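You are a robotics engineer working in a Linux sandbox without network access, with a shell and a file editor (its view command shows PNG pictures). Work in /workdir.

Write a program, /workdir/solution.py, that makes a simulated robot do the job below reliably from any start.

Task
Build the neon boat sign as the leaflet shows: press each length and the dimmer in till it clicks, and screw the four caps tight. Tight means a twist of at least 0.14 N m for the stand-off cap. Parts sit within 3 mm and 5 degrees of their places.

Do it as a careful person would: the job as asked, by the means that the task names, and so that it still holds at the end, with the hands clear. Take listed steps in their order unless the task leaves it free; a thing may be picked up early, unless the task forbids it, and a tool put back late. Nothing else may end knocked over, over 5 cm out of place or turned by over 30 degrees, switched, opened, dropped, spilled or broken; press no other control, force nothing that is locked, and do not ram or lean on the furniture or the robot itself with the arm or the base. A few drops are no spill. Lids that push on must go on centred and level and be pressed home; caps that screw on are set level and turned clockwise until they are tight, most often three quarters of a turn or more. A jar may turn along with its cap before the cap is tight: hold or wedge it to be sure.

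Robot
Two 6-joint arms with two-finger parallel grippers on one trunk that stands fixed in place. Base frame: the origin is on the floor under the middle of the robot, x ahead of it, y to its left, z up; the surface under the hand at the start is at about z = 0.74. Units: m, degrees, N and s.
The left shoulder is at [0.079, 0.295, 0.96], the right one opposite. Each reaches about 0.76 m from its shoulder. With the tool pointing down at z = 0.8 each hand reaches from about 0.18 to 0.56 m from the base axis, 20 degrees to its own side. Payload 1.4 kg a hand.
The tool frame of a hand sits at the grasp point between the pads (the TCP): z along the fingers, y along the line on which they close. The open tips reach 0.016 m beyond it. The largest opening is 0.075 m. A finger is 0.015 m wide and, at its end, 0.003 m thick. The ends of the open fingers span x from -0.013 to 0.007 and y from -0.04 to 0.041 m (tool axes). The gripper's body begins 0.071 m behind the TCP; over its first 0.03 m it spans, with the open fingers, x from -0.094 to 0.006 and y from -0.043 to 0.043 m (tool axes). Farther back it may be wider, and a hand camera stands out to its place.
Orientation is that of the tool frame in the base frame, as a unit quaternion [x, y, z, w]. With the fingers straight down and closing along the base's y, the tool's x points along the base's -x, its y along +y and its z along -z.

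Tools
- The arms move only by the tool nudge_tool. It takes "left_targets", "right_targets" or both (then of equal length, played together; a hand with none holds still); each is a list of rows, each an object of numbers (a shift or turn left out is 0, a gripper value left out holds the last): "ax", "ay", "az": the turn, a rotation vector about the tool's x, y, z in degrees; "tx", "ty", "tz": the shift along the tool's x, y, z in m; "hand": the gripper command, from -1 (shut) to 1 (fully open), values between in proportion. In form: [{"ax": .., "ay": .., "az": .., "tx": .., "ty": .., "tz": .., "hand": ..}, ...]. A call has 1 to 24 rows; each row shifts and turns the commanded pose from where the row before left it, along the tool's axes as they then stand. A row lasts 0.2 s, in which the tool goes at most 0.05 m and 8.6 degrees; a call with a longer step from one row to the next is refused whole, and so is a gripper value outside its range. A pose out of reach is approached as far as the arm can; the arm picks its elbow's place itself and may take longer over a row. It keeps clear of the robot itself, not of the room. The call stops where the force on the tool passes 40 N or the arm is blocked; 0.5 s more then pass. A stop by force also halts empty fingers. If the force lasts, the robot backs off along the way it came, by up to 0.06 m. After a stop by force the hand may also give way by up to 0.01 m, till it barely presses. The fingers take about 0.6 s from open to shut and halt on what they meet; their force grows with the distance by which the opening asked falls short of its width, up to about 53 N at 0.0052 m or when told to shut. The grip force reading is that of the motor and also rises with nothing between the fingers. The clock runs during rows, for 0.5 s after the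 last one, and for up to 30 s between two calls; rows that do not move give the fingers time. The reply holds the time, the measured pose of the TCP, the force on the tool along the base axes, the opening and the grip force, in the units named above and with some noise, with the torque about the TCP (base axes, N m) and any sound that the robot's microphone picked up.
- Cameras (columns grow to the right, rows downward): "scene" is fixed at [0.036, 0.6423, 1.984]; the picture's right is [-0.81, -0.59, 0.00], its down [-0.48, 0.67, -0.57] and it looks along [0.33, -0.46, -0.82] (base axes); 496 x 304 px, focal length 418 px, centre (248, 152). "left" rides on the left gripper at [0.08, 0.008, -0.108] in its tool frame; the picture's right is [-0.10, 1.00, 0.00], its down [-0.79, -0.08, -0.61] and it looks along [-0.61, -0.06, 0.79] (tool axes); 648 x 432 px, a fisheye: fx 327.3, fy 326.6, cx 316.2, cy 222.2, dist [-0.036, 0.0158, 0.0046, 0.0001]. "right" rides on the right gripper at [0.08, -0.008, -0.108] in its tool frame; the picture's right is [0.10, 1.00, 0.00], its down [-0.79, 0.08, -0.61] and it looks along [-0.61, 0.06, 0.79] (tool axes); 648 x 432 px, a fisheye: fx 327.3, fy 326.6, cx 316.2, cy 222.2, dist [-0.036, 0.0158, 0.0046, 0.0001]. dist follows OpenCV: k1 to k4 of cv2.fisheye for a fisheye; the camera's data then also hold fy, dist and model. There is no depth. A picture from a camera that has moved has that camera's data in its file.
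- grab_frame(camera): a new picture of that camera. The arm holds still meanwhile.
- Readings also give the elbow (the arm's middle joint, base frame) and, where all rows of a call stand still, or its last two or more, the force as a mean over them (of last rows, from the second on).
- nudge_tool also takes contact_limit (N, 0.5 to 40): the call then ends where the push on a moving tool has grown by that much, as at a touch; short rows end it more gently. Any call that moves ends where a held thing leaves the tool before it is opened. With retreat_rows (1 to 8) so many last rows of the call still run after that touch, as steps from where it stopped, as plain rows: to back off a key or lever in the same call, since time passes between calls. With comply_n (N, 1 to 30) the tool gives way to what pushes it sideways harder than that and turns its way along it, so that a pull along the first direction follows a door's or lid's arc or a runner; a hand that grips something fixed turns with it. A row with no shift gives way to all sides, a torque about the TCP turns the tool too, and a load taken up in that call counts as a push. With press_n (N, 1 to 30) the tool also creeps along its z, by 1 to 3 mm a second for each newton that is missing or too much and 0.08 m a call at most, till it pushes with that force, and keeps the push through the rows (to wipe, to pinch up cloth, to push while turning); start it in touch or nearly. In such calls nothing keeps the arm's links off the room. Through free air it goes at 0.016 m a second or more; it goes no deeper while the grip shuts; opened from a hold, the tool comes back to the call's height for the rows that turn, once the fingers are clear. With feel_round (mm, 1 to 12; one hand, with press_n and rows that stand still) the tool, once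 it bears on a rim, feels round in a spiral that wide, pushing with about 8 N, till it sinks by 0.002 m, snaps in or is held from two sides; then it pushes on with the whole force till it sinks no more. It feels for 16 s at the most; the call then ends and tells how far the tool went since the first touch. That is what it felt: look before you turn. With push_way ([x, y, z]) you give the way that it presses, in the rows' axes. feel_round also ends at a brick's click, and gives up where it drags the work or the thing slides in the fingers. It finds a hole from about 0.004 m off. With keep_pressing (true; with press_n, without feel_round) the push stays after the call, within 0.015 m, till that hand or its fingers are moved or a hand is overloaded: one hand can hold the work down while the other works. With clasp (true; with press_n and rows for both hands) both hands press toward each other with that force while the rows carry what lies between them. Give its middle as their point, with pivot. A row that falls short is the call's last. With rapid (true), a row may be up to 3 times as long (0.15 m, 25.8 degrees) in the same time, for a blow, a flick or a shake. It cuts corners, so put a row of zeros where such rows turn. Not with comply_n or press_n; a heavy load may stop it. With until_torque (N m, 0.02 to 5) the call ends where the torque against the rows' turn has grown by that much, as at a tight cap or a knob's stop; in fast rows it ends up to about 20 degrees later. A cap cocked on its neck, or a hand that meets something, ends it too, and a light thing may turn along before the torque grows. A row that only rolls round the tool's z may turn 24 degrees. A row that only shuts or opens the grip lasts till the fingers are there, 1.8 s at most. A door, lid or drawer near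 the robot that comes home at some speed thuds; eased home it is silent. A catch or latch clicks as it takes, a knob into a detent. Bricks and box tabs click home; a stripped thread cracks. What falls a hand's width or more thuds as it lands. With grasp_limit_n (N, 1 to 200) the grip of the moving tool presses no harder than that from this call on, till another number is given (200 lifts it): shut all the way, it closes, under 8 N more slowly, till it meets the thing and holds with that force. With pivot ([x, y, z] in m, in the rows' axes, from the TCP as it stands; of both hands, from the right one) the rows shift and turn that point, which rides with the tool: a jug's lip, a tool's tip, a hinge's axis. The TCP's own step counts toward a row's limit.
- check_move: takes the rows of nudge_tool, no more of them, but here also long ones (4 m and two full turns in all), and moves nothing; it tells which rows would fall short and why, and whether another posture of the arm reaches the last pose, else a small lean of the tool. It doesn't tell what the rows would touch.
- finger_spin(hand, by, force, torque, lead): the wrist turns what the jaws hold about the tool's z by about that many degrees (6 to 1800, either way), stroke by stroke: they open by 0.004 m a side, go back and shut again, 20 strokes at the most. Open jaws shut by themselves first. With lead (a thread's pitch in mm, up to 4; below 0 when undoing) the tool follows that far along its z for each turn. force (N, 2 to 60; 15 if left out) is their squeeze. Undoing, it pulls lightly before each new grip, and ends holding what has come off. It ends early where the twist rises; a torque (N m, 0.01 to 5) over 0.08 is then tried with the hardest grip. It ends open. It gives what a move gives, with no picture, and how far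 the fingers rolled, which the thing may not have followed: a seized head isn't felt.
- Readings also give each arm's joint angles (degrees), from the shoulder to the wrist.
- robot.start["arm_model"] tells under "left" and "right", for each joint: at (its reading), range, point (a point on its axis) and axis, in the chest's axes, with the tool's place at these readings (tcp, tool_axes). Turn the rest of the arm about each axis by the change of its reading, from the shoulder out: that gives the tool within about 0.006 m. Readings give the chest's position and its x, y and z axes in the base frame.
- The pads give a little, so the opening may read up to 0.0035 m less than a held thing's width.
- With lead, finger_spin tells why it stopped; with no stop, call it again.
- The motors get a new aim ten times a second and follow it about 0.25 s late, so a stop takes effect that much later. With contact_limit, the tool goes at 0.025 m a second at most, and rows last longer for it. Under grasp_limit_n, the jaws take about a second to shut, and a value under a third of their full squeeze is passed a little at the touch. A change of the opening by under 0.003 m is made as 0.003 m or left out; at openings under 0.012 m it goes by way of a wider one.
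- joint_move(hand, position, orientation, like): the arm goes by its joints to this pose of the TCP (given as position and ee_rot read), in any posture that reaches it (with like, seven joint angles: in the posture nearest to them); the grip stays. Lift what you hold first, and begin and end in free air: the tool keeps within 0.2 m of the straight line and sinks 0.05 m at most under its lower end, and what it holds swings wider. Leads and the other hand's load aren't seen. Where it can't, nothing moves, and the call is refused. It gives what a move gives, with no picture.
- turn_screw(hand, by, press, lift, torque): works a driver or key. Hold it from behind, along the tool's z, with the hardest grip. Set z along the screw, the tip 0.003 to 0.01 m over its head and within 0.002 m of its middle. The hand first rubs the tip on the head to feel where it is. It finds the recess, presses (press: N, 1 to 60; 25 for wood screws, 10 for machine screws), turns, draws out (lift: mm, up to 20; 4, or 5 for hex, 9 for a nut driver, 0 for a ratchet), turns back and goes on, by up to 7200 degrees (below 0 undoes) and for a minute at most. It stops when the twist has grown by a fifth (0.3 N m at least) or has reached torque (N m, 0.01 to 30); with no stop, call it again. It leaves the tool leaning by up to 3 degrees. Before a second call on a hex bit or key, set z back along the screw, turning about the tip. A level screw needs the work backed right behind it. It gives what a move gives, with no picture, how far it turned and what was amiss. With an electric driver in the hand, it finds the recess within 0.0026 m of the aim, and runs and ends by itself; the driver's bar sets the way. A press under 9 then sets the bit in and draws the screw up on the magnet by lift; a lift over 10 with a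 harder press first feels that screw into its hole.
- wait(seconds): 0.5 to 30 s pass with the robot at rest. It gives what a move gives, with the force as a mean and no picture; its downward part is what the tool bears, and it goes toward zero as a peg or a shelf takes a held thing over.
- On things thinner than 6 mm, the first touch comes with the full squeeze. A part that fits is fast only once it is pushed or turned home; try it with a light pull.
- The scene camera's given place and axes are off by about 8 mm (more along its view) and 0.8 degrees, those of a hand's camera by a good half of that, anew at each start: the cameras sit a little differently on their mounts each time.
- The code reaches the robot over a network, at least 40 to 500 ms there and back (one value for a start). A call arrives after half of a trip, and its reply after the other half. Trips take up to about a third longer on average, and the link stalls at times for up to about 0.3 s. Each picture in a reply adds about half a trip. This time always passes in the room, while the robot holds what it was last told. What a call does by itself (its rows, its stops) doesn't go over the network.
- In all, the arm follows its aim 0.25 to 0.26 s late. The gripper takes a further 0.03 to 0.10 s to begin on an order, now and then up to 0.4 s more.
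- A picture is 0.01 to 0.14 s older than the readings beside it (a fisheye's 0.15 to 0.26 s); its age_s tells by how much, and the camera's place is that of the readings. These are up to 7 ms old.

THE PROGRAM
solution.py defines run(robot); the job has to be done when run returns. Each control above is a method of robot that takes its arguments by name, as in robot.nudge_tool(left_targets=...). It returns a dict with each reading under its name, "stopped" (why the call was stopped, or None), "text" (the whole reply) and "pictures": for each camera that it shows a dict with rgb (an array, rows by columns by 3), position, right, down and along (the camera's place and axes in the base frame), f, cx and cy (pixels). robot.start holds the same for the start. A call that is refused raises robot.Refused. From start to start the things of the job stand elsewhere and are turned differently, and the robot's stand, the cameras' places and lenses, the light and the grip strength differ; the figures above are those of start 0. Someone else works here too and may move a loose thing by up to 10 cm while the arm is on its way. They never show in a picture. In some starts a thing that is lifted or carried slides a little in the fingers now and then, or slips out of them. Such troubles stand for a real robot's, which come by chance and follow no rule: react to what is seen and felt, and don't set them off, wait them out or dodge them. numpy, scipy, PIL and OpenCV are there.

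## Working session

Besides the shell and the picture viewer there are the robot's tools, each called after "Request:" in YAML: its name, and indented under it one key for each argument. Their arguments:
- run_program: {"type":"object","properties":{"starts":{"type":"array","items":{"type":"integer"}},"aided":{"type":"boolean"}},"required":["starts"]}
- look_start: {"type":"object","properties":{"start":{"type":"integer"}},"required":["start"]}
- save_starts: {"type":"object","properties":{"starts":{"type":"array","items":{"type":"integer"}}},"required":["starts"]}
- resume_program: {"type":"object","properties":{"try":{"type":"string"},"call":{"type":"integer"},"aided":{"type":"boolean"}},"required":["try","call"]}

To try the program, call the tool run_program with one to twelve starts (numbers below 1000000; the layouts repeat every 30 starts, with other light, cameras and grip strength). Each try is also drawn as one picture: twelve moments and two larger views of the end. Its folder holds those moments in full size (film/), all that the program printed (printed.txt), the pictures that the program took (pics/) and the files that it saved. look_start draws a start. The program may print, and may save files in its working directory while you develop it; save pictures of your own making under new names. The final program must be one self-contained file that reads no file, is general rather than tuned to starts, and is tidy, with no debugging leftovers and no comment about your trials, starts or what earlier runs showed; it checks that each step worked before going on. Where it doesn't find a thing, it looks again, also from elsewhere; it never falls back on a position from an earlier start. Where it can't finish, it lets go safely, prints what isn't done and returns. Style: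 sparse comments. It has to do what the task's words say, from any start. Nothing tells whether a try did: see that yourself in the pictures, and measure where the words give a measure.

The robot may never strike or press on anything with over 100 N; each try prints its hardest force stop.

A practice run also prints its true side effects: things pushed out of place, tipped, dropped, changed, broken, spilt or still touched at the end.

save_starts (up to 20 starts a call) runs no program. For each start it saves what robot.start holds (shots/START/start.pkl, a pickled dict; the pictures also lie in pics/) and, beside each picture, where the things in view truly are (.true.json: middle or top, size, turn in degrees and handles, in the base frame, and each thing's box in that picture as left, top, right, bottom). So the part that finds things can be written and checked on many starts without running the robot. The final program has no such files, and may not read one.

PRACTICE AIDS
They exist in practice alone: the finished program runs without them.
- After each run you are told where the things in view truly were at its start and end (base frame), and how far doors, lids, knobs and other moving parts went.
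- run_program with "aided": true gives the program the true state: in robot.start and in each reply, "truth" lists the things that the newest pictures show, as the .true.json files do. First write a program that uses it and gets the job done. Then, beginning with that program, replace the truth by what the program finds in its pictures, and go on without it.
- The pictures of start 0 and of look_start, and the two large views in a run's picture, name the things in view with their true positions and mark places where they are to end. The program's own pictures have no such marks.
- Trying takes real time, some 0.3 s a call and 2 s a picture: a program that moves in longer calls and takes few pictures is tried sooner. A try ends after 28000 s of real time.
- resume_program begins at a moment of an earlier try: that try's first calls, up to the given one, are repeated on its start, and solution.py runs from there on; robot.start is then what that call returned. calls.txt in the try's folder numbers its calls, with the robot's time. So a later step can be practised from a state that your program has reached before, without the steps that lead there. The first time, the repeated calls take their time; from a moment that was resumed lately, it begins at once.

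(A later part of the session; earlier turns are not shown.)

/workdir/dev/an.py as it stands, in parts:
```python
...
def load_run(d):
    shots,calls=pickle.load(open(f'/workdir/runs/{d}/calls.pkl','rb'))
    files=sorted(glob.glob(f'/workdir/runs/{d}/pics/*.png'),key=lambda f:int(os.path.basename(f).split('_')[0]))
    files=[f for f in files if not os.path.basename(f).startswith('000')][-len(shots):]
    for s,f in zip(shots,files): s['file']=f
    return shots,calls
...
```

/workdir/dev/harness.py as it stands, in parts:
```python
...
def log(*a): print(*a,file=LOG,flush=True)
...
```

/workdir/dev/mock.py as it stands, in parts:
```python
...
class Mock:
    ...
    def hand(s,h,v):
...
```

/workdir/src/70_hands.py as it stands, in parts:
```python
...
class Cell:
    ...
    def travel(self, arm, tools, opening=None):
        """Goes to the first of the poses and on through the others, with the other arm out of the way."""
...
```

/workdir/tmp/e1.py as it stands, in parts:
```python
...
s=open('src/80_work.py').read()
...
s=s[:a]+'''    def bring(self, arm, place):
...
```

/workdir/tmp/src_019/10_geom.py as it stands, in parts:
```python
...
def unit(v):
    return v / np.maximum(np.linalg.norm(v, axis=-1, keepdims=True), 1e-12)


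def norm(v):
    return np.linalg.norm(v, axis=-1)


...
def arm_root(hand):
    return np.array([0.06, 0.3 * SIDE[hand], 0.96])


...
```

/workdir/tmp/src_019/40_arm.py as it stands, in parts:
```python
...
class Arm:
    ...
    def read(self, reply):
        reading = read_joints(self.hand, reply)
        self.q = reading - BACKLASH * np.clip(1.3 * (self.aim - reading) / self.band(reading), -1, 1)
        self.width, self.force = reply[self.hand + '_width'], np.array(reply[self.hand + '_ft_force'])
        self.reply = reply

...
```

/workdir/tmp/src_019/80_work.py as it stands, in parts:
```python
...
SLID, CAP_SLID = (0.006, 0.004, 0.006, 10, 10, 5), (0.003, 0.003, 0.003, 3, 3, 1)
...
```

```bash
cd /workdir; cat > dev/brief.sh <<'E'
for f in "$@"; do echo -n "$f: "; grep -E "MOVE|TROUBLE|PRESSED|  off |Error|TWIN|SLID|push|LOST|^CAP|  stroke|^TOP|BOARD SH|search|END" $f/log.txt | sed 's/long gleam/lgleam/;s/short gleam/sgleam/;s/deck line/deck/;s/TROUBLE the [a-z]* /!/;s/TROUBLE /!/;s/does not lie where it was seen/notthere/;s/rests on another side than expected/otherside/' | awk '/^MOVE/{t=$(NF-2);printf "; %s@%d %s%s%s",$2,t,substr($3,1,1),$5,($6=="seat"?"":($6=="roll"?"R":"M"));next}/  off /{printf ".";next}/ push /{f=$2;next}/TWIN/{printf "T";next}/SLID/{printf "~";next}/^TOP/{printf " TOP";next}/  search/{printf "?";next}/BOARD SH/{printf " BSH";next}/^CAP/{printf "; SCREW@%d %s",$(NF-2),substr($2,1,1);next}/  stroke/{printf " %s%s",$2,($3=="True"?"*":"");next}/PRESSED/{printf ($3=="True"?" OK%s":" NO%s"),f;next}{printf " [%s]",substr($0,1,60)}'; echo; done
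E
bash dev/brief.sh runs/020_start{1,10,12,28}
```

```text
runs/020_start1: ; wave@81 r0.2T. OK19??; wave@138 r0.2. OK19; hull@165 l10.1M; hull@191 l0.8. NO34.. NO34~. [!a pose is out of reach ]??????????????????????????????????????????????????? [LOST no hull can be found within reach]; deck@442 l0.1R; deck@456 l1.2 [!is not where it was ]; deck@498 l2.0. [!is not where it was ]; deck@548 l2.7 [!is not where it was ]; deck@585 l3.6 [!is not where it was ]; deck@619 l3.9 [!is not where it was ]; deck@656 l5.7M; deck@674 l5.1 [!is not where it was ]; deck@715 l5.2M; deck@735 l5.2M; mast@757 l0.0R [!otherside ]; mast@774 r0.1R [!otherside ]; mast@803 l2.6R [!otherside ]; mast@820 l0.1R [!otherside ]; mast@839 l3.7R [!otherside ]; mast@856 r0.1R [!otherside ]; mast@888 l0.2R; mast@902 r0.7. OK34 [!notthere ]? [!notthere ]?; pennant@958 l7.7M [!otherside ] [!notthere ]?? [!a pose is out of reach ]?? [!a pose is out of reach ]?? [!a pose is out of reach ]; jib@993 r0.7. OK26; mainsail@1027 r1.4. NO34. TOP NO34 TOP NO34 TOP NO34 [!does not click ]??????????????????????????????????????????????????? [LOST no mainsail can be found within reach]; horizon@1343 r0.0R; horizon@1357 r0.1. OK34; sun@1385 r4.2M; sun@1405 r0.7. OK26; lgleam@1442 l0.1R; lgleam@1456 l0.4.. NO13. TOP OK26; sgleam@1519 l0.2R; sgleam@1535 l1.2... NO13. TOP OK19; gull@1596 r2.7. OK26; gull@1627 r5.5... OK26; dimmer@1666 r3.0. OK26; cap@1700 r0.0.; SCREW@1724 r 142 142 142 142 142 142 142 82* 3*; cap@1908 r0.4..; SCREW@1944 r 142 142 142 143 142 143 143 83* 7*; cap@2123 r0.5.; SCREW@2159 r BSH [!do not get round the cap ]; SCREW@2176 r 100* 105* 142 142 142 142 [!have missed the cap ]; cap@2325 r0.6..; SCREW@2367 l 41* 97 97 37* 97 97 97 97 97 97 97 98 28* 5*???????????; cap@2638 r0.6 [!notthere ] [    log('key',round(robot.start['left_position'][0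],4));spy=] [    if job.robot.time>2600 or open('log.txt').read().count(']
runs/020_start10: ; wave@98 r0.4T. OK19; wave@153 r5.2M; wave@182 r0.6. OK26; hull@220 l0.2. OK26; deck@273 l0.0R [!otherside ]; deck@292 l0.2R [!otherside ]; deck@313 l0.1R [!otherside ]; deck@335 l0.1R [!has moved ]; deck@348 l0.5R; deck@368 l0.7.. NO34... NO34~... NO34. [!does not go into its place ]; deck@484 r0.3. OK26; mast@533 r0.4. OK34; pennant@581 l0.5R [!otherside ]; pennant@606 l1.9R [!otherside ]; pennant@631 l0.0R [!otherside ]; pennant@653 l0.1R [!otherside ]; pennant@675 l1.8R [!otherside ]; pennant@702 l3.5R [!otherside ]; pennant@728 l4.5R [!otherside ]; jib@748 l0.9. OK34; mainsail@795 l5.3M; mainsail@821 r0.8. OK19; horizon@864 r0.8 [!otherside ]; horizon@873 r0.3R [!otherside ]; horizon@895 r0.8R; horizon@912 r1.2. OK26; sun@955 r1.2. OK34; lgleam@1007 l1.4R [!otherside ]; lgleam@1029 l3.7R [!has moved ]; lgleam@1035 l3.9R [!otherside ]; lgleam@1060 l4.8R [!otherside ]; lgleam@1082 l1.0R [!has moved ]; lgleam@1095 l1.5R [!has moved ]; lgleam@1108 l2.2R [!otherside ]; sgleam@1128 l0.0R [!otherside ]; sgleam@1148 l0.1R; sgleam@1165 r2.8 [!is not where it was ]; sgleam@1225 r1.1.. OK26; gull@1265 r5.3M; gull@1293 r2.7. NO34. TOP NO34 TOP NO34 TOP NO34 [!does not click ]; gull@1397 r5.2M [!have missed the gull ]; gull@1413 r6.0M [!have missed the gull ]; gull@1431 r6.5M~ [!something is in the way of the gull ]; gull@1463 r4.8 [!is not where it was ]; gull@1504 r3.6. NO34. TOP OK34??????????????????????????????????????????????????? [LOST no gull can be found within reach]; dimmer@1916 l4.0M; dimmer@1944 r0.9 [!do not get round the dimmer ]; dimmer@1971 r1.3~~. OK26; cap@2014 r0.3..; SCREW@2055 r 142 142 143 142 143 143 142 80* 15*; cap@2261 r0.0..; SCREW@2297 r [!do not get round the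 cap ]; SCREW@2315 r [!do not get round the cap ] [    log('key',round(robot.start['left_position'][0],4));spy=] [    if job.robot.time>2600 or open('log.txt').read().count(']
runs/020_start12: ; wave@99 r0.4. OK26; wave@145 r0.7. OK19; hull@193 l0.7. OK34; deck@249 r0.0R [!otherside ]; deck@287 l0.0R [!otherside ]; deck@310 l0.0R [!otherside ]; deck@333 l0.2R; deck@351 l0.6. OK26; mast@391 l0.5. OK13; pennant@431 l0.0R [!otherside ]; pennant@455 l0.3R [!otherside ]; pennant@482 l0.0R [!otherside ]; pennant@505 l1.1R [!otherside ]; pennant@530 l0.1R [!otherside ]; pennant@551 r1.6R [!otherside ]; pennant@591 l1.8R [!otherside ]; jib@614 l1.4. OK34; mainsail@662 l1.3. NO34. TOP NO34 TOP NO34 TOP NO34 [!does not click ]??????????????????????????????????????????????????? [LOST no mainsail can be found within reach]; horizon@1081 r3.6M; horizon@1108 r0.0R; horizon@1125 r0.2.. OK26; sun@1173 r1.1. OK19; lgleam@1217 l0.2R; lgleam@1236 l0.5. OK13; sgleam@1276 l0.9R [!otherside ]; sgleam@1301 l2.0R [!otherside ]; sgleam@1329 l0.5R [!otherside ]; sgleam@1353 l3.4R [!otherside ]; sgleam@1377 l1.2R [!otherside ]; sgleam@1400 l4.5R [!otherside ]; sgleam@1424 l5.8R [!otherside ]; gull@1444 r5.8M; gull@1478 r2.7. OK26; gull@1516 r3.4... NO13. TOP NO13 TOP BSH NO13 TOP BSH NO13 [!does not click ]??????????????????????????????????????????????????? [LOST no gull can be found within reach]; dimmer@2061 l1.0 BSH. OK26; cap@2108 r0.0..; SCREW@2151 r [!do not get round the cap ]; SCREW@2169 r 142 142 142 142 142 142 142 82* 15*; cap@2358 r0.3.; SCREW@2394 r BSH 134 134 134 134 134 [!have missed the cap ]; cap@2528 r0.3...~........ [!a pose is out of reach ] [    log('key',round(robot.start['left_position'][0],4));spy=] [    if job.robot.time>2600 or open('log.txt').read().count(']
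runs/020_start28: ; wave@87 r0.7~T [!cannot be seated from this grip ]; wave@130 r2.4~.. OK19; wave@177 r1.7. OK19; hull@216 l4.2M; hull@243 l0.9. OK26; deck@297 r7.4M [!notthere ]; deck@318 l0.3R [!otherside ]; deck@339 l0.3R [!otherside ]; deck@361 l0.0R [!otherside ]; deck@378 l0.8R [!otherside ]; deck@403 l0.1R [!otherside ]; deck@423 l0.9R [!otherside ] [!notthere ]? [!notthere ]? [!notthere ]?? [!a pose is out of reach ]?? [!a pose is out of reach ]?? [!a pose is out of reach ]?? [!a pose is out of reach ]; pennant@516 l0.0R; pennant@532 l1.2.. OK19; jib@575 l4.4M; jib@601 l1.0. OK26; mainsail@636 l1.2. NO34. TOP NO34 TOP NO34 TOP NO34 [!does not click ]??????????????????????????????????????????????????? [LOST no mainsail can be found within reach]; horizon@1049 r1.2R [!otherside ]; horizon@1071 r2.7R [!stopped in row 3 (right hand): the force on the tool passed]; horizon@1092 r4.2R; horizon@1108 r0.5. OK19; sun@1144 r3.0. NO34. TOP OK19; lgleam@1214 l0.0R; lgleam@1231 l0.2. OK13; sgleam@1265 l0.6R [!otherside ]; sgleam@1286 l0.8R [!otherside ]; sgleam@1306 l0.0R [!otherside ]; sgleam@1327 l2.0R [!otherside ]; sgleam@1347 l0.2R [!otherside ]; sgleam@1369 l2.6R [!otherside ]; sgleam@1390 l3.6M; sgleam@1415 l0.4R; sgleam@1432 l1.2.. OK13; gull@1474 r3.0...... [!does not go into its place ]; gull@1557 r3.2. OK34; gull@1589 r3.7. OK13; dimmer@1632 l4.3~ [!is not where it was ]; dimmer@1679 l5.3M; dimmer@1706 r0.8. NO13. TOP OK26; cap@1756 r0.0..; SCREW@1791 r 142 142 142 142 142 142 142 79* 11*; cap@1987 r0.0.; SCREW@2013 r [!do not get round the cap ]; SCREW@2029 r [!do not get round the cap ]; SCREW@2044 r [!do not get round the cap ]; SCREW@2059 r [!do not get round the cap ]; SCREW@2074 r 142 142 [!do not get round the cap ] [    log('key',round(robot.start['left_position'][0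],4));spy=] [    if job.robot.time>2600 or open('log.txt').read().count(']
```

```bash
cd /workdir; sed -n '/MOVE deck/,/MOVE mast/p' runs/020_start12/log.txt | cut -c1-210 | head -70; grep -B3 -m1 "MOVE deck" runs/020_start12/log.txt | cut -c1-200
```

```text
MOVE deck line right cost 0.0 roll None from [0.29 0.02 0.74] to [-0.06 -0.04] hold [-2.62  7.43 28.  ] tilt 0 t 249.0 call 134
  ways [41.3, 2.0, 6.1]
  spot 43 deck line 67 1.00 sd 0.4 [-1.55  0.15 -2.07 -0.01 -0.03 -0.15]
  close 60 1.00 [-0.43  0.46  0.57 -0.02 -0.02  0.06] open 0 z -1.5
  touch miss [-0.61  0.15 -0.71] F [-1.1 -2.5  5. ]
  drag miss [ -2.71  19.73 -11.89] F [-6.8 -6.5  1.4]
  ways [53.8, 1.1, 7.7]
  spot 45 deck line 67 1.00 sd 0.3 [ -0.21 -13.45  -1.69  -0.01  -0.03  -0.48]
TROUBLE the deck line rests on another side than expected 
  FOOT 46 eye [ -22.86 -108.28  149.13] [3.2, 3.0] False
  crease 0.05
  spot 46 deck line 62 1.00 sd 0.6 [ 1.61  0.03 -0.91 -0.    0.01  0.26]
MOVE deck line left cost 0.0 roll None from [0.29 0.02 0.74] to [-0.06 -0.04] hold [ 2.13  4.37 28.98] tilt 12 t 287.1 call 149
  ways [52.2, 2.2, 9.9]
  spot 47 deck line 67 1.00 sd 0.8 [-0.5   0.37 -1.38 -0.01  0.06 -0.23]
  close 53 1.00 [ 0.95  0.39  1.18 -0.01  0.01 -0.08] open 0 z -0.2
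  touch miss [ 0.51  0.98 -0.84] F [-0.2 -0.3  6.3]
  drag miss [ -0.07  24.01 -10.68] F [-5.   3.9  2.4]
  ways [56.3, 3.3, 13.6]
  spot 49 deck line 67 1.00 sd 0.8 [ -0.05 -10.92  -1.31  -0.01   0.06  -0.06]
TROUBLE the deck line rests on another side than expected 
  FOOT 50 eye [ -22.39 -103.75  149.32] [4.6, 2.0] True
  crease 0.07
  spot 50 deck line 59 1.00 sd 0.9 [  -0.27    0.44   -0.83   -0.01   -0.   -179.98]
MOVE deck line left cost 0.0 roll None from [0.29 0.02 0.74] to [-0.06 -0.04] hold [ 3.65  5.42 28.  ] tilt 0 t 310.9 call 162
  ways [69.0, 21.7, 5.5]
  spot 51 deck line 67 1.00 sd 0.6 [ -0.98   1.26  -3.42  -0.12  -0.03 179.97]
  close 38 1.00 [ 0.22 -0.32  0.96  0.03 -0.02  0.1 ] open 0 z -0.2
  touch miss [ 1.03  0.98 -1.07] F [-1.3  1.   6.6]
  drag miss [ -0.6   27.17 -11.46] F [1.1 0.5 3.4]
  ways [60.4, 18.0, 5.2]
  spot 53 deck line 67 1.00 sd 0.6 [   0.2   -12.31   -2.79    0.09    0.03 -180.01]
TROUBLE the deck line rests on another side than expected 
  FOOT 54 eye [ -22.81 -101.88  150.75] [4.6, 2.0] False
  crease 0.07
  spot 54 deck line 58 1.00 sd 1.0 [ 0.46 -0.47 -0.87  0.    0.01  0.27]
MOVE deck line left cost 0.2 roll None from [0.29 0.02 0.74] to [-0.06 -0.04] hold [-0.87  4.89 28.98] tilt 12 t 333.5 call 174
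  ways [25.9, 1.1, 6.6]
  spot 55 deck line 67 1.00 sd 0.7 [-0.81 -0.18 -1.22 -0.    0.02 -0.11]
  close 67 1.00 [ 0.62 -0.14  0.67  0.   -0.02 -0.05] open 0 z -0.5
  touch miss [-0.29  0.62 -0.46] F [-0.8  1.3  7.7]
  drag miss [  2.05  22.23 -11.51] F [-4.   3.1  1.7]
  ways [2.9, 21.0, 11.0]
  spot 57 deck line 67 1.00 sd 0.8 [ 0.32  2.02 -0.46 -0.01  0.01 -0.04]
  ROLLED
MOVE deck line left cost 0.6 seat None from [0.3  0.03 0.74] to [-0.06 -0.04] hold [-16.55   0.    18.5 ] tilt 0 t 351.0 call 184
  ways [1.3, 36.6, 35.8]
  spot 58 deck line 67 1.00 sd 0.7 [-1.22 -0.61  0.39 -0.   -0.01 -0.05]
  close 67 1.00 [ 0.61 -0.41  0.57 -0.   -0.04 -0.11] open 0.033 z 1.0
  grip miss [-0.19 -0.45  0.01 -0.34  0.71  0.58]
  hold 60 w 10.5 18 1.00 1.00 doubt 1 1 [-0.11 -0.3   0.    0.01 -0.03  0.12]
  hold 61 w 10.5 18 1.00 1.00 doubt 8 7 [-0.14 -0.37  0.06  0.22  0.03  0.02]
  board 61 280 0.98 [-0.52  0.16  0.47  0.2   0.05 -0.03] sd [0.14 0.13 0.17]
  hold 62 w 10.9 18 1.00 1.00 doubt 3 1 [-0.11 -0.15  0.07  0.22  0.04  0.17]
  board 62 272 0.96 [ 0.81 -0.46 -0.35 -0.01 -0.03 -0.06] sd [0.12 0.11 0.15]
  hover miss [ 0.11 -0.41  0.24  1.93 -0.87  0.3 ] worst 1.9
  hold 63 w 10.9 17 1.00 1.00 doubt 3 1 [ 0.04 -0.13  0.12  0.27  0.07  0.14]
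  board 63 246 0.95 [ 0.07  0.12  0.04  0.06  0.1  -0.  ] sd [0.1  0.1  0.14]
  off [ 0.06 -0.    0.05  0.01 -0.44 -0.9  -0.52 -0.82  3.87  7.52  4.48  6.9 ] F [-1.2  1.2  2.5] [([0.444, 0.115, 0.781], -93.0, 2)]
    push 13 of 35 slant [0. 0.] F [ 1.8 -0.9  9.7] lead [ 0.09  3.2   1.85 -1.12 -2.14  0.07] w 10.9 False
    push 19 of 34 slant [0. 0.] F [ 0.9 -1.3 17.7] lead [ 0.01  5.37  2.67 -2.3  -3.09  0.15] w 10.9 False
  #205 nudge_tool: heard: snap
    push 26 of 35 slant [0. 0.] F [ 0.7 -0.3 23.6] lead [ 0.06  7.28  3.51 -3.23 -4.33  0.2 ] w 11.1 True
  PRESSED deck line True short 0.0
  end 391.7
checkpoint c209 call 209 t 391.7
MOVE mast left cost 0.5 seat None from [0.38 0.35 0.74] to [-0.06  0.05] hold [ 8.23 -0.   19.4 ] tilt 12 t 391.7 call 209
  FOOT 42 eye [ -23.97 -103.69  148.75] [3.2, 1.8] False
  crease 0.06
  spot 42 deck line 58 1.00 sd 0.9 [ 0.91 -0.56 -0.84  0.    0.01  0.21]
MOVE deck line right cost 0.0 roll None from [0.29 0.02 0.74] to [-0.06 -0.04] hold [-2.62  7.43 28.  ] tilt 0 t 249.0 call 134
```

```bash
cd /workdir; cat tmp/v.py tmp/vz.py; cat dev/load.py
```

```text
exec(open('/workdir/dev/an.py').read())
d=sys.argv[1];shots,calls=load_run(d)
ims=[]
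for n in map(int,sys.argv[2:]):
    im=cv2.imread(shots[n]['file'])[20:340,130:520][::-1,::-1].copy();cv2.putText(im,str(n),(4,14),0,.5,(0,255,255),1);ims.append(im)
sheet(ims,3)
exec(open('/workdir/dev/an.py').read())
shots,calls=load_run(sys.argv[1]);ims=[]
for n in map(int,sys.argv[2:]):
    im=cv2.imread(shots[n]['file'])[130:250,250:390][::-1,::-1];im=cv2.resize(im,None,fx=2,fy=2,interpolation=cv2.INTER_CUBIC);im=np.uint8((im/255.)**.7*255);cv2.putText(im,str(n),(4,14),0,.5,(0,255,255),1);ims.append(im)
sheet(ims,5)
import glob,pickle,time,sys,json
for _f in sorted(glob.glob('/workdir/src/*.py')):
    exec(compile(open(_f).read(),_f,'exec'))
np.set_printoptions(precision=3,suppress=True,linewidth=200)
def draw(picture,frame,shape,im,col=(255,0,255),sc=1):
    pts,_,_=outline_in(picture,frame,shape)
    for u in picture.pixels(frame,pts): cv2.circle(im,tuple(int(round(c*16)) for c in (u+.5)*sc-.5),12,col,-1,cv2.LINE_AA,4)
```

```bash
cd /workdir; cat > tmp/ro.py <<'E'
exec(open('/workdir/dev/an.py').read())
import re
def nums(s): return np.array([float(x) for x in re.findall(r'-?\d+\.?\d*(?:e-?\d+)?',s)])
rows=[]
for d in sys.argv[1:]:
    L=open(f'/workdir/runs/{d}/log.txt').read().split('\n');shots,calls=load_run(d);C={c[0]:c for c in calls}
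    foot=''
    for i,l in enumerate(L):
        if 'FOOT' in l: foot=l.split(']')[-2].strip(' [')+' '+l.split()[-1][0]+' '+L[i+1].split()[-1]
        if l.startswith('MOVE') and ' roll ' in l:
            B=[]
            for m in L[i+1:]:
                if m.startswith(('MOVE','TROUBLE')) or 'ROLLED' in m: B.append(m);break
                B.append(m)
            t=[m for m in B if 'touch miss' in m];dr=[m for m in B if 'drag miss' in m];sp=[m for m in B if ' spot ' in m]
            if not t or not dr or len(sp)<2: continue
            hold=nums(l.split('hold')[1].split('tilt')[0]);tilt=nums(l.split('tilt')[1])[0];tm=nums(t[0]);dm=nums(dr[0]);s0=nums(sp[0].split('[')[1]);s=nums(sp[1].split('[')[1])
            n=int(sp[1].split()[1]);c=shots[n]['call'];hand=shots[n]['hand']
            # calls: grab(c) travel(c-1) up(c-2) drag(c-3) sink(c-4)
            p0,p1=(np.array(C[k][3][hand+'_position']) for k in (c-4,c-3));R=Rotation.from_quat(C[c-4][3][hand+'_ee_rot']).as_matrix()
            dirn=unit((p1-p0)[:2]);rad=unit((p0-arm_root(hand))[:2]);name=l.split()[1][:5]
            print('%s %-5s %s r%.2f out%5.2f xd%5.2f zd%5.2f tilt%3.0f hy%5.1f my%5.1f mz%5.1f F%4.1f | end y%5.1f z%5.1f | moved %5.1f flip%d %s | %s'%(d[1:].replace('_start','s'),name,hand[0],norm((p0-arm_root(hand))[:2]),dirn@rad,R[:2,0]@dirn,R[:2,2]@dirn,tilt,hold[1],tm[1],tm[2],tm[5],dm[1],dm[2],s[1]+12,abs(s0[5])>90,'OK ' if 'ROLLED' in B[-1] else '-- ',foot))
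E
python3 tmp/ro.py 020_start{1,10,12,28}
```

```text
20s1 deck  l r0.48 out-0.56 xd-0.01 zd 0.05 tilt 12 hy  3.7 my -0.6 mz -0.1 F 4.5 | end y 24.4 z-10.8 | moved  13.8 flip0 OK  | 0.8, 5.9 F 0.39
20s1 mast  l r0.31 out 0.68 xd-0.60 zd-0.05 tilt  0 hy  7.4 my -0.0 mz -0.3 F10.1 | end y 19.1 z -9.9 | moved   1.2 flip0 --  | 3.9, 8.4 F 0.12
20s1 mast  r r0.43 out 0.42 xd-0.47 zd 0.08 tilt 12 hy  4.8 my -1.3 mz -0.2 F 4.8 | end y 26.0 z-12.1 | moved   0.5 flip0 --  | 7.7, 7.5 F 0.11
20s1 mast  l r0.30 out-0.81 xd 0.32 zd 0.04 tilt  0 hy  5.4 my  1.8 mz -1.6 F 9.3 | end y 27.1 z-13.0 | moved  -0.7 flip1 --  | 4.8, 6.9 T 0.10
20s1 mast  l r0.31 out 0.76 xd-0.99 zd-0.14 tilt  0 hy  7.4 my  0.3 mz -0.6 F 7.0 | end y  7.0 z -0.1 | moved   0.4 flip0 --  | 4.0, 3.6 F 0.11
20s1 mast  l r0.28 out-0.79 xd 0.24 zd 0.05 tilt  0 hy  5.4 my  0.6 mz -1.1 F 9.6 | end y 29.0 z-12.9 | moved   0.4 flip1 --  | 2.6, 3.3 T 0.12
20s1 mast  r r0.43 out 0.20 xd-0.87 zd-0.04 tilt  0 hy  7.9 my -1.2 mz -0.1 F 6.1 | end y 21.8 z-11.0 | moved   0.7 flip0 --  | 5.1, 4.8 F 0.11
20s1 mast  l r0.31 out 0.60 xd 0.19 zd-0.01 tilt  0 hy  3.7 my  0.6 mz -0.0 F 8.1 | end y 20.2 z-11.1 | moved   7.4 flip0 OK  | 3.3, 3.9 F 0.11
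20s1 horiz r r0.40 out-0.37 xd 0.35 zd 0.01 tilt  0 hy  5.4 my -0.2 mz  0.4 F 4.8 | end y 26.2 z-10.9 | moved  13.6 flip0 OK  | 2.7, 18.5 F 0.53
20s1 long  l r0.47 out-0.58 xd 0.01 zd 0.03 tilt 12 hy  3.7 my -0.1 mz -0.4 F 6.7 | end y 26.6 z-12.3 | moved  13.4 flip0 OK  | 1.9, 1.5 F 0.32
20s1 short l r0.22 out-0.97 xd 0.15 zd 0.10 tilt  0 hy  5.4 my  3.1 mz -1.9 F12.5 | end y 26.5 z-10.9 | moved  13.6 flip0 OK  | 0.9, 14.5 F 0.48
20s10 deck  l r0.43 out 0.53 xd-0.51 zd 0.05 tilt  0 hy  7.4 my -0.1 mz -0.2 F 5.5 | end y 17.7 z-11.3 | moved   0.5 flip0 --  | 1.8, 1.2 F 0.06
20s10 deck  l r0.42 out 0.56 xd-0.98 zd 0.07 tilt  0 hy  7.4 my  0.6 mz -1.8 F 3.8 | end y 23.5 z-12.6 | moved  -1.7 flip0 --  | 10.4, 0.8 F 0.06
20s10 deck  l r0.41 out-0.52 xd 0.08 zd-0.05 tilt  0 hy  5.4 my  0.3 mz -2.6 F 5.7 | end y 23.8 z-12.3 | moved   3.3 flip1 --  | 5.5, 2.2 T 0.06
20s10 deck  l r0.42 out 0.55 xd-0.83 zd 0.06 tilt  0 hy  7.4 my  0.8 mz  1.8 F 6.7 | end y 25.0 z-12.1 | moved  12.0 flip0 OK  | 3.6, 4.8 F 0.02
20s10 penna l r0.22 out-0.99 xd 0.10 zd-0.09 tilt 15 hy  3.7 my  0.1 mz -1.1 F12.4 | end y  4.3 z -1.7 | moved  -0.0 flip0 --  | 1.3, 6.7 F 0.46
20s10 penna l r0.23 out-0.60 xd 0.93 zd-0.04 tilt  0 hy  3.7 my -0.3 mz -0.8 F14.0 | end y  1.7 z -0.0 | moved   0.1 flip0 --  | 1.1, 5.8 F 0.49
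20s10 penna l r0.23 out 0.98 xd-0.96 zd 0.05 tilt  0 hy  7.9 my -0.3 mz -1.2 F11.6 | end y 26.4 z -9.5 | moved   3.2 flip1 --  | 0.9, 7.4 T 0.49
20s10 penna l r0.23 out 0.98 xd-0.89 zd 0.04 tilt  0 hy  7.9 my -5.7 mz -1.0 F 9.8 | end y 29.5 z-10.5 | moved   0.1 flip0 --  | 40.5, 37.9 F 0.01
20s10 penna l r0.21 out-0.90 xd-0.34 zd-0.30 tilt 30 hy  4.7 my  1.0 mz -1.1 F12.9 | end y 15.6 z -1.6 | moved   1.3 flip1 --  | 39.1, 38.9 T 0.01
20s10 penna l r0.22 out-0.60 xd-0.59 zd-0.27 tilt 15 hy  3.7 my  0.2 mz -0.8 F13.6 | end y  3.9 z -1.8 | moved   0.2 flip1 --  | 1.3, 6.8 F 0.48
20s10 penna l r0.23 out-0.56 xd-0.64 zd-0.13 tilt  0 hy  3.7 my -0.2 mz -1.2 F14.9 | end y  1.7 z -0.1 | moved  -0.1 flip0 --  | 1.1, 6.1 F 0.47
20s10 horiz r r0.44 out-1.00 xd 0.21 zd-0.02 tilt  0 hy  5.4 my -0.4 mz  0.2 F 5.3 | end y 14.9 z -1.2 | moved   0.0 flip0 --  | 3.1, 29.0 F 0.45
20s10 horiz r r0.45 out-1.00 xd 0.44 zd-0.30 tilt 33 hy  6.1 my -1.0 mz -0.6 F 6.8 | end y 19.0 z -5.3 | moved  13.8 flip0 OK  | 3.1, 29.6 F 0.40
20s10 long  l r0.66 out 0.36 xd 0.11 zd 0.05 tilt 47 hy  3.7 my -0.1 mz -2.4 F 6.1 | end y 25.0 z-13.6 | moved  -1.0 flip0 --  | 45.8, 8.2 F 0.06
20s10 long  l r0.65 out 0.34 xd-0.09 zd 0.20 tilt 41 hy  2.1 my -0.7 mz -1.9 F 3.6 | end y 25.8 z-13.5 | moved  -0.9 flip0 --  | 30.2, 59.0 F 0.06
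20s10 long  l r0.65 out 0.37 xd 0.10 zd 0.06 tilt 47 hy  3.7 my  0.3 mz -2.6 F 4.9 | end y 25.6 z-14.1 | moved  -0.5 flip0 --  | 35.7, 3.1 F 0.06
20s10 long  l r0.66 out 0.06 xd-0.13 zd 0.03 tilt 47 hy  3.7 my -1.9 mz -2.3 F 3.8 | end y 25.6 z-11.8 | moved   2.7 flip1 --  | 36.7, 2.2 T 0.06
20s10 short l r0.34 out 0.91 xd-0.88 zd 0.09 tilt  0 hy  7.9 my  0.8 mz -1.2 F 7.9 | end y 15.9 z-11.0 | moved   1.1 flip0 --  | 6.6, 3.3 F 0.05
20s10 short l r0.34 out 0.97 xd-0.87 zd 0.06 tilt  0 hy  7.9 my -0.3 mz -1.1 F11.0 | end y 17.0 z-10.7 | moved  11.0 flip0 OK  | 4.6, 1.9 F 0.06
20s12 deck  r r0.42 out 0.84 xd-0.72 zd 0.03 tilt  0 hy  7.4 my  0.1 mz -0.7 F 5.0 | end y 19.7 z-11.9 | moved  -1.4 flip0 --  | 3.2, 1.8 F 0.06
20s12 deck  l r0.36 out 0.30 xd-0.27 zd 0.05 tilt 12 hy  4.4 my  1.0 mz -0.8 F 6.3 | end y 24.0 z-10.7 | moved   1.1 flip0 --  | 3.2, 3.0 F 0.05
20s12 deck  l r0.35 out-0.22 xd 0.21 zd 0.00 tilt  0 hy  5.4 my  1.0 mz -1.1 F 6.6 | end y 27.2 z-11.5 | moved  -0.3 flip1 --  | 4.6, 2.0 T 0.07
20s12 deck  l r0.36 out 0.42 xd-0.92 zd 0.18 tilt 12 hy  4.9 my  0.6 mz -0.5 F 7.7 | end y 22.2 z-11.5 | moved  14.0 flip0 OK  | 4.6, 2.0 F 0.07
20s12 penna l r0.27 out-0.52 xd 0.25 zd 0.00 tilt  0 hy  3.7 my  0.3 mz -0.6 F10.0 | end y 21.5 z-12.2 | moved   0.5 flip0 --  | 1.0, 5.8 F 0.37
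20s12 penna l r0.26 out 0.56 xd-0.98 zd 0.11 tilt 12 hy  4.8 my  0.9 mz -0.9 F 9.3 | end y  3.6 z -1.3 | moved   0.4 flip0 --  | 1.1, 6.1 F 0.36
20s12 penna l r0.27 out 0.44 xd-0.37 zd-0.01 tilt  0 hy  5.3 my -0.3 mz -1.3 F 9.2 | end y 27.7 z-10.8 | moved   0.2 flip0 --  | 1.3, 8.1 T 0.44
20s12 penna l r0.26 out-0.48 xd-0.07 zd-0.03 tilt 15 hy  3.5 my -0.1 mz -0.1 F11.8 | end y 21.0 z-11.3 | moved   0.1 flip0 --  | 1.0, 5.1 F 0.39
20s12 penna l r0.27 out 0.47 xd-0.93 zd-0.01 tilt  0 hy  7.9 my  0.7 mz -0.7 F10.7 | end y 23.3 z-11.9 | moved   1.9 flip1 --  | 1.0, 8.7 T 0.42
20s12 penna r r0.51 out-0.97 xd-0.06 zd-0.03 tilt 33 hy  2.7 my -0.1 mz -2.0 F 4.4 | end y 24.0 z-12.7 | moved   1.4 flip0 --  | 0.7, 4.6 F 0.40
20s12 penna l r0.27 out 0.55 xd-0.89 zd 0.30 tilt 24 hy  1.8 my -0.9 mz -0.7 F11.9 | end y  2.2 z -1.0 | moved   0.4 flip0 --  | 0.9, 6.3 F 0.35
20s12 horiz r r0.37 out-0.05 xd-0.03 zd 0.04 tilt  0 hy  3.7 my  0.3 mz  0.1 F 6.4 | end y 21.9 z -9.4 | moved  12.1 flip0 OK  | 3.5, 26.6 F 0.56
20s12 long  l r0.33 out-0.92 xd 0.19 zd 0.01 tilt  0 hy  5.4 my  1.7 mz -1.0 F 7.5 | end y 24.3 z -8.2 | moved  13.6 flip1 OK  | 1.4, 15.7 F 0.33
20s12 short l r0.59 out 0.51 xd-0.14 zd 0.14 tilt 41 hy  2.1 my  0.0 mz -1.1 F 5.4 | end y 26.3 z-12.4 | moved   1.4 flip0 --  | 24.7, 1.3 F 0.06
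20s12 short l r0.59 out 0.59 xd-0.04 zd 0.04 tilt 41 hy  3.7 my -1.7 mz -1.4 F 5.6 | end y 25.8 z-13.2 | moved   0.9 flip0 --  | 24.5, 2.6 F 0.08
20s12 short l r0.60 out-0.42 xd 0.32 zd-0.19 tilt 33 hy  6.1 my  1.4 mz -1.8 F 6.0 | end y 26.6 z-10.9 | moved   2.9 flip1 --  | 25.8, 2.4 T 0.08
20s12 short l r0.60 out 0.50 xd-0.15 zd 0.15 tilt 41 hy  2.1 my  0.2 mz -1.6 F 5.9 | end y 26.6 z-13.2 | moved   0.2 flip0 --  | 24.6, 1.1 F 0.05
20s12 short l r0.59 out-0.47 xd-0.07 zd 0.03 tilt 41 hy  3.7 my  0.4 mz -3.5 F 3.4 | end y 28.9 z-11.3 | moved   0.1 flip1 --  | 26.1, 1.4 T 0.06
20s12 short l r0.60 out 0.46 xd 0.09 zd-0.06 tilt 47 hy  3.7 my  1.6 mz -1.1 F 3.4 | end y 26.1 z-11.7 | moved   0.7 flip0 --  | 24.7, 2.6 F 0.07
20s12 short l r0.60 out 0.54 xd-0.20 zd 0.17 tilt 41 hy  2.1 my  0.4 mz -1.2 F 4.4 | end y 26.6 z-11.2 | moved  -0.1 flip0 --  | 25.3, 1.9 F 0.06
20s28 deck  l r0.31 out-0.96 xd-0.05 zd 0.02 tilt  0 hy  5.4 my -0.5 mz  1.3 F10.2 | end y  2.3 z  1.6 | moved   0.1 flip0 --  | 1.9, 21.6 F 0.42
20s28 deck  l r0.30 out 0.00 xd 0.00 zd 0.00 tilt  0 hy  5.4 my -0.5 mz  0.2 F10.0 | end y  2.9 z  0.7 | moved  -0.2 flip0 --  | 1.7, 21.1 F 0.42
20s28 deck  l r0.31 out 1.00 xd-1.00 zd-0.04 tilt  0 hy  7.4 my -0.1 mz -0.2 F10.9 | end y 21.1 z-10.2 | moved   1.8 flip1 --  | 1.6, 24.4 T 0.39
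20s28 deck  l r0.31 out-0.69 xd-0.87 zd-0.06 tilt  0 hy  5.3 my -1.4 mz  1.3 F11.3 | end y  0.3 z  1.4 | moved  -0.1 flip0 --  | 1.8, 22.3 F 0.41
20s28 deck  l r0.31 out 1.00 xd-0.70 zd-0.04 tilt  0 hy  7.4 my -1.1 mz -0.3 F 8.8 | end y 24.4 z-10.2 | moved   0.9 flip1 --  | 1.6, 20.5 T 0.42
20s28 deck  l r0.30 out 0.00 xd 0.00 zd 0.00 tilt 33 hy  6.1 my  0.1 mz -0.2 F10.2 | end y  1.7 z -0.3 | moved   0.3 flip0 --  | 1.8, 19.7 F 0.42
20s28 penna l r0.24 out 0.71 xd-0.68 zd-0.02 tilt  0 hy  7.9 my  1.4 mz  0.1 F13.7 | end y 18.2 z-11.8 | moved  10.6 flip0 OK  | 6.5, 0.5 F 0.03
20s28 horiz r r0.52 out-0.99 xd-0.13 zd-0.06 tilt  0 hy  3.7 my -2.4 mz -0.8 F 4.4 | end y 21.9 z-11.1 | moved  -0.5 flip0 --  | 1.7, 26.8 F 0.47
20s28 horiz r r0.52 out-0.99 xd-0.14 zd-0.04 tilt  0 hy  3.7 my  1.9 mz -1.1 F 5.1 | end y 23.0 z-11.0 | moved  14.1 flip0 OK  | 2.8, 27.1 F 0.48
20s28 long  l r0.30 out-0.10 xd 0.03 zd 0.04 tilt  0 hy  3.7 my -0.8 mz -0.0 F 8.5 | end y 25.0 z-11.7 | moved  13.3 flip0 OK  | 8.3, 16.7 F 0.52
20s28 short l r0.32 out 0.01 xd 0.23 zd 0.04 tilt  0 hy  3.7 my  0.5 mz -1.5 F 6.8 | end y 18.4 z-13.0 | moved   1.1 flip1 --  | 8.3, 16.7 F 0.38
20s28 short l r0.31 out 0.26 xd-0.51 zd 0.13 tilt 12 hy  4.8 my -0.2 mz -0.3 F 9.6 | end y 20.9 z-11.0 | moved   0.8 flip0 --  | 7.5, 0.5 F 0.06
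20s28 short l r0.30 out 0.21 xd-0.18 zd-0.05 tilt  0 hy  5.4 my -0.0 mz -1.8 F 7.4 | end y 25.3 z -9.9 | moved   0.6 flip1 --  | 1.9, 20.2 T 0.38
20s28 short l r0.32 out 0.38 xd-0.62 zd-0.00 tilt  0 hy  6.5 my  0.8 mz  0.0 F 9.2 | end y 19.3 z-11.9 | moved   1.1 flip0 --  | 5.3, 1.0 F 0.07
20s28 short l r0.31 out-0.14 xd-0.57 zd 0.08 tilt 12 hy  4.8 my  0.3 mz -0.5 F10.7 | end y 26.6 z-11.2 | moved   1.2 flip1 --  | 6.1, 0.6 T 0.06
20s28 short l r0.32 out 0.08 xd 0.16 zd 0.02 tilt  0 hy  3.7 my  0.0 mz -0.8 F 9.1 | end y 19.4 z-12.6 | moved   1.5 flip1 --  | 6.1, 0.7 F 0.08
20s28 short l r0.34 out-0.76 xd-0.44 zd 0.01 tilt  0 hy  7.9 my -0.1 mz  0.0 F 9.7 | end y 19.9 z -6.9 | moved  14.1 flip0 OK  | 5.1, 0.6 F 0.05
```

```bash
cd /workdir; python3 tmp/ro.py 018_start{0,3,4,6,9} 017_start{0,3,4}; grep -n "spots = np.c_\|^DRAG" tmp/src_01{6,7,8}/60_plan.py
```

```text
18s0 short l r0.51 out 0.07 xd-0.21 zd 0.03 tilt 12 hy  6.9 my  1.1 mz -1.5 F 4.2 | end y 24.4 z-12.7 | moved  -0.2 flip0 --  | 23.6, 0.9 F 0.07
18s0 short l r0.51 out 0.26 xd-0.91 zd 0.19 tilt 12 hy  7.4 my  0.1 mz -1.0 F 4.9 | end y 20.1 z-12.0 | moved  -0.3 flip0 --  | 25.4, 1.2 F 0.10
18s0 short l r0.51 out-0.14 xd 0.01 zd 0.02 tilt 12 hy  6.2 my  1.5 mz -3.4 F 3.0 | end y 13.9 z-14.1 | moved   0.4 flip1 --  | 23.6, 1.9 T 0.06
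18s0 short l r0.51 out 0.19 xd 0.17 zd-0.06 tilt 24 hy  6.3 my -0.1 mz -1.7 F 5.1 | end y 23.6 z-13.1 | moved  10.8 flip0 OK  | 23.9, 1.4 F 0.07
18s3 short l r0.36 out-0.83 xd 0.38 zd 0.04 tilt  0 hy  7.3 my -0.8 mz -1.2 F 7.4 | end y 24.7 z-13.2 | moved  13.4 flip1 OK  | 1.5, 13.9 F 0.38
18s3 long  l r0.46 out 0.81 xd-0.85 zd 0.14 tilt 12 hy  7.4 my  0.8 mz  0.4 F 6.1 | end y 23.2 z-11.4 | moved  -0.7 flip0 --  | 10.4, 3.2 F 0.06
18s3 long  l r0.46 out 0.69 xd-0.10 zd-0.00 tilt 12 hy  6.9 my  0.1 mz -0.2 F 5.7 | end y 25.0 z-11.8 | moved  10.0 flip0 OK  | 11.4, 2.9 F 0.05
18s3 penna l r0.24 out-0.57 xd 0.33 zd 0.04 tilt  0 hy  7.3 my -0.1 mz -1.6 F11.6 | end y 24.8 z-13.6 | moved  12.0 flip0 OK  | 2.2, 17.6 F 0.39
18s3 deck  l r0.50 out-0.56 xd 0.00 zd 0.01 tilt 12 hy  6.2 my  1.0 mz -0.2 F 5.9 | end y 24.8 z-12.1 | moved  13.3 flip0 OK  | 0.9, 2.5 F 0.35
18s4 short l r0.30 out-0.95 xd 0.32 zd-0.05 tilt  0 hy  7.3 my  0.8 mz -2.0 F 8.8 | end y 27.2 z-12.7 | moved   9.8 flip1 OK  | 0.7, 11.5 F 0.43
18s4 long  l r0.46 out-1.00 xd 0.28 zd-0.07 tilt  0 hy  7.3 my -0.7 mz -0.9 F 5.5 | end y 25.2 z-11.3 | moved  14.0 flip0 OK  | 1.3, 17.4 F 0.42
18s4 penna l r0.36 out-0.87 xd 0.17 zd-0.03 tilt  0 hy  7.3 my  1.5 mz -2.3 F 5.7 | end y 26.6 z-13.0 | moved  12.2 flip0 OK  | 1.7, 9.2 F 0.42
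18s4 deck  l r0.44 out-1.00 xd 0.29 zd-0.04 tilt  0 hy  7.3 my  1.4 mz -1.2 F 5.6 | end y 25.1 z-11.7 | moved  13.6 flip0 OK  | 1.8, 16.0 F 0.39
18s6 short l r0.60 out-0.63 xd 0.46 zd-0.30 tilt 33 hy  7.5 my -0.2 mz -1.7 F 4.2 | end y 22.3 z-12.8 | moved  12.2 flip0 OK  | 2.9, 25.3 F 0.26
18s6 long  l r0.40 out 0.95 xd-0.91 zd-0.02 tilt  0 hy 10.4 my -0.5 mz  0.0 F10.3 | end y 25.2 z-11.2 | moved  -0.5 flip0 --  | 9.9, 3.8 F 0.03
18s6 long  l r0.40 out 0.93 xd-0.94 zd-0.02 tilt  0 hy 10.4 my  0.1 mz -0.2 F 4.7 | end y 25.5 z-11.6 | moved  -0.3 flip0 --  | 9.4, 4.7 F 0.02
18s6 long  l r0.37 out-0.92 xd 0.23 zd 0.02 tilt  0 hy  7.3 my  1.6 mz -2.2 F 5.0 | end y 29.1 z-13.2 | moved   0.1 flip1 --  | 10.7, 3.7 T 0.04
18s6 long  l r0.40 out 0.88 xd-0.20 zd-0.00 tilt  0 hy  7.8 my  0.1 mz  0.6 F 6.1 | end y 21.5 z-10.9 | moved  10.5 flip0 OK  | 8.9, 4.1 F 0.03
18s6 penna l r0.35 out-1.00 xd 0.35 zd 0.02 tilt  0 hy  7.3 my  1.4 mz -1.1 F 5.5 | end y 26.4 z-12.3 | moved  13.4 flip1 OK  | 0.9, 10.4 F 0.40
18s9 short l r0.28 out 0.64 xd-0.66 zd-0.03 tilt  0 hy  9.0 my -0.4 mz -0.4 F10.0 | end y 26.0 z-12.0 | moved   0.2 flip0 --  | 20.7, 1.4 F 0.06
18s9 short l r0.27 out 0.68 xd-1.00 zd-0.03 tilt  0 hy 10.4 my -1.4 mz -0.8 F16.8 | end y 23.1 z -9.9 | moved  13.0 flip0 OK  | 19.1, 1.6 F 0.05
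18s9 long  l r0.34 out-0.62 xd 0.42 zd 0.02 tilt  0 hy  7.3 my -0.3 mz -0.2 F 8.6 | end y 21.4 z-11.6 | moved  13.4 flip1 OK  | 1.2, 15.2 F 0.36
18s9 deck  l r0.56 out 0.91 xd-0.13 zd 0.13 tilt 41 hy  4.6 my  3.6 mz -0.5 F 4.1 | end y 24.0 z-13.0 | moved  -0.2 flip0 --  | 12.0, 4.1 F 0.08
tmp/src_016/60_plan.py:7:DRAG = np.array([0, 0.026, -0.007])  # rolls a length from its side onto its foot
tmp/src_017/60_plan.py:8:DRAG = np.array([0, 0.026, -0.007])  # rolls a length from its side onto its foot
tmp/src_018/60_plan.py:7:DRAG = np.array([0, 0.026, -0.007])  # rolls a length from its side onto its foot
```

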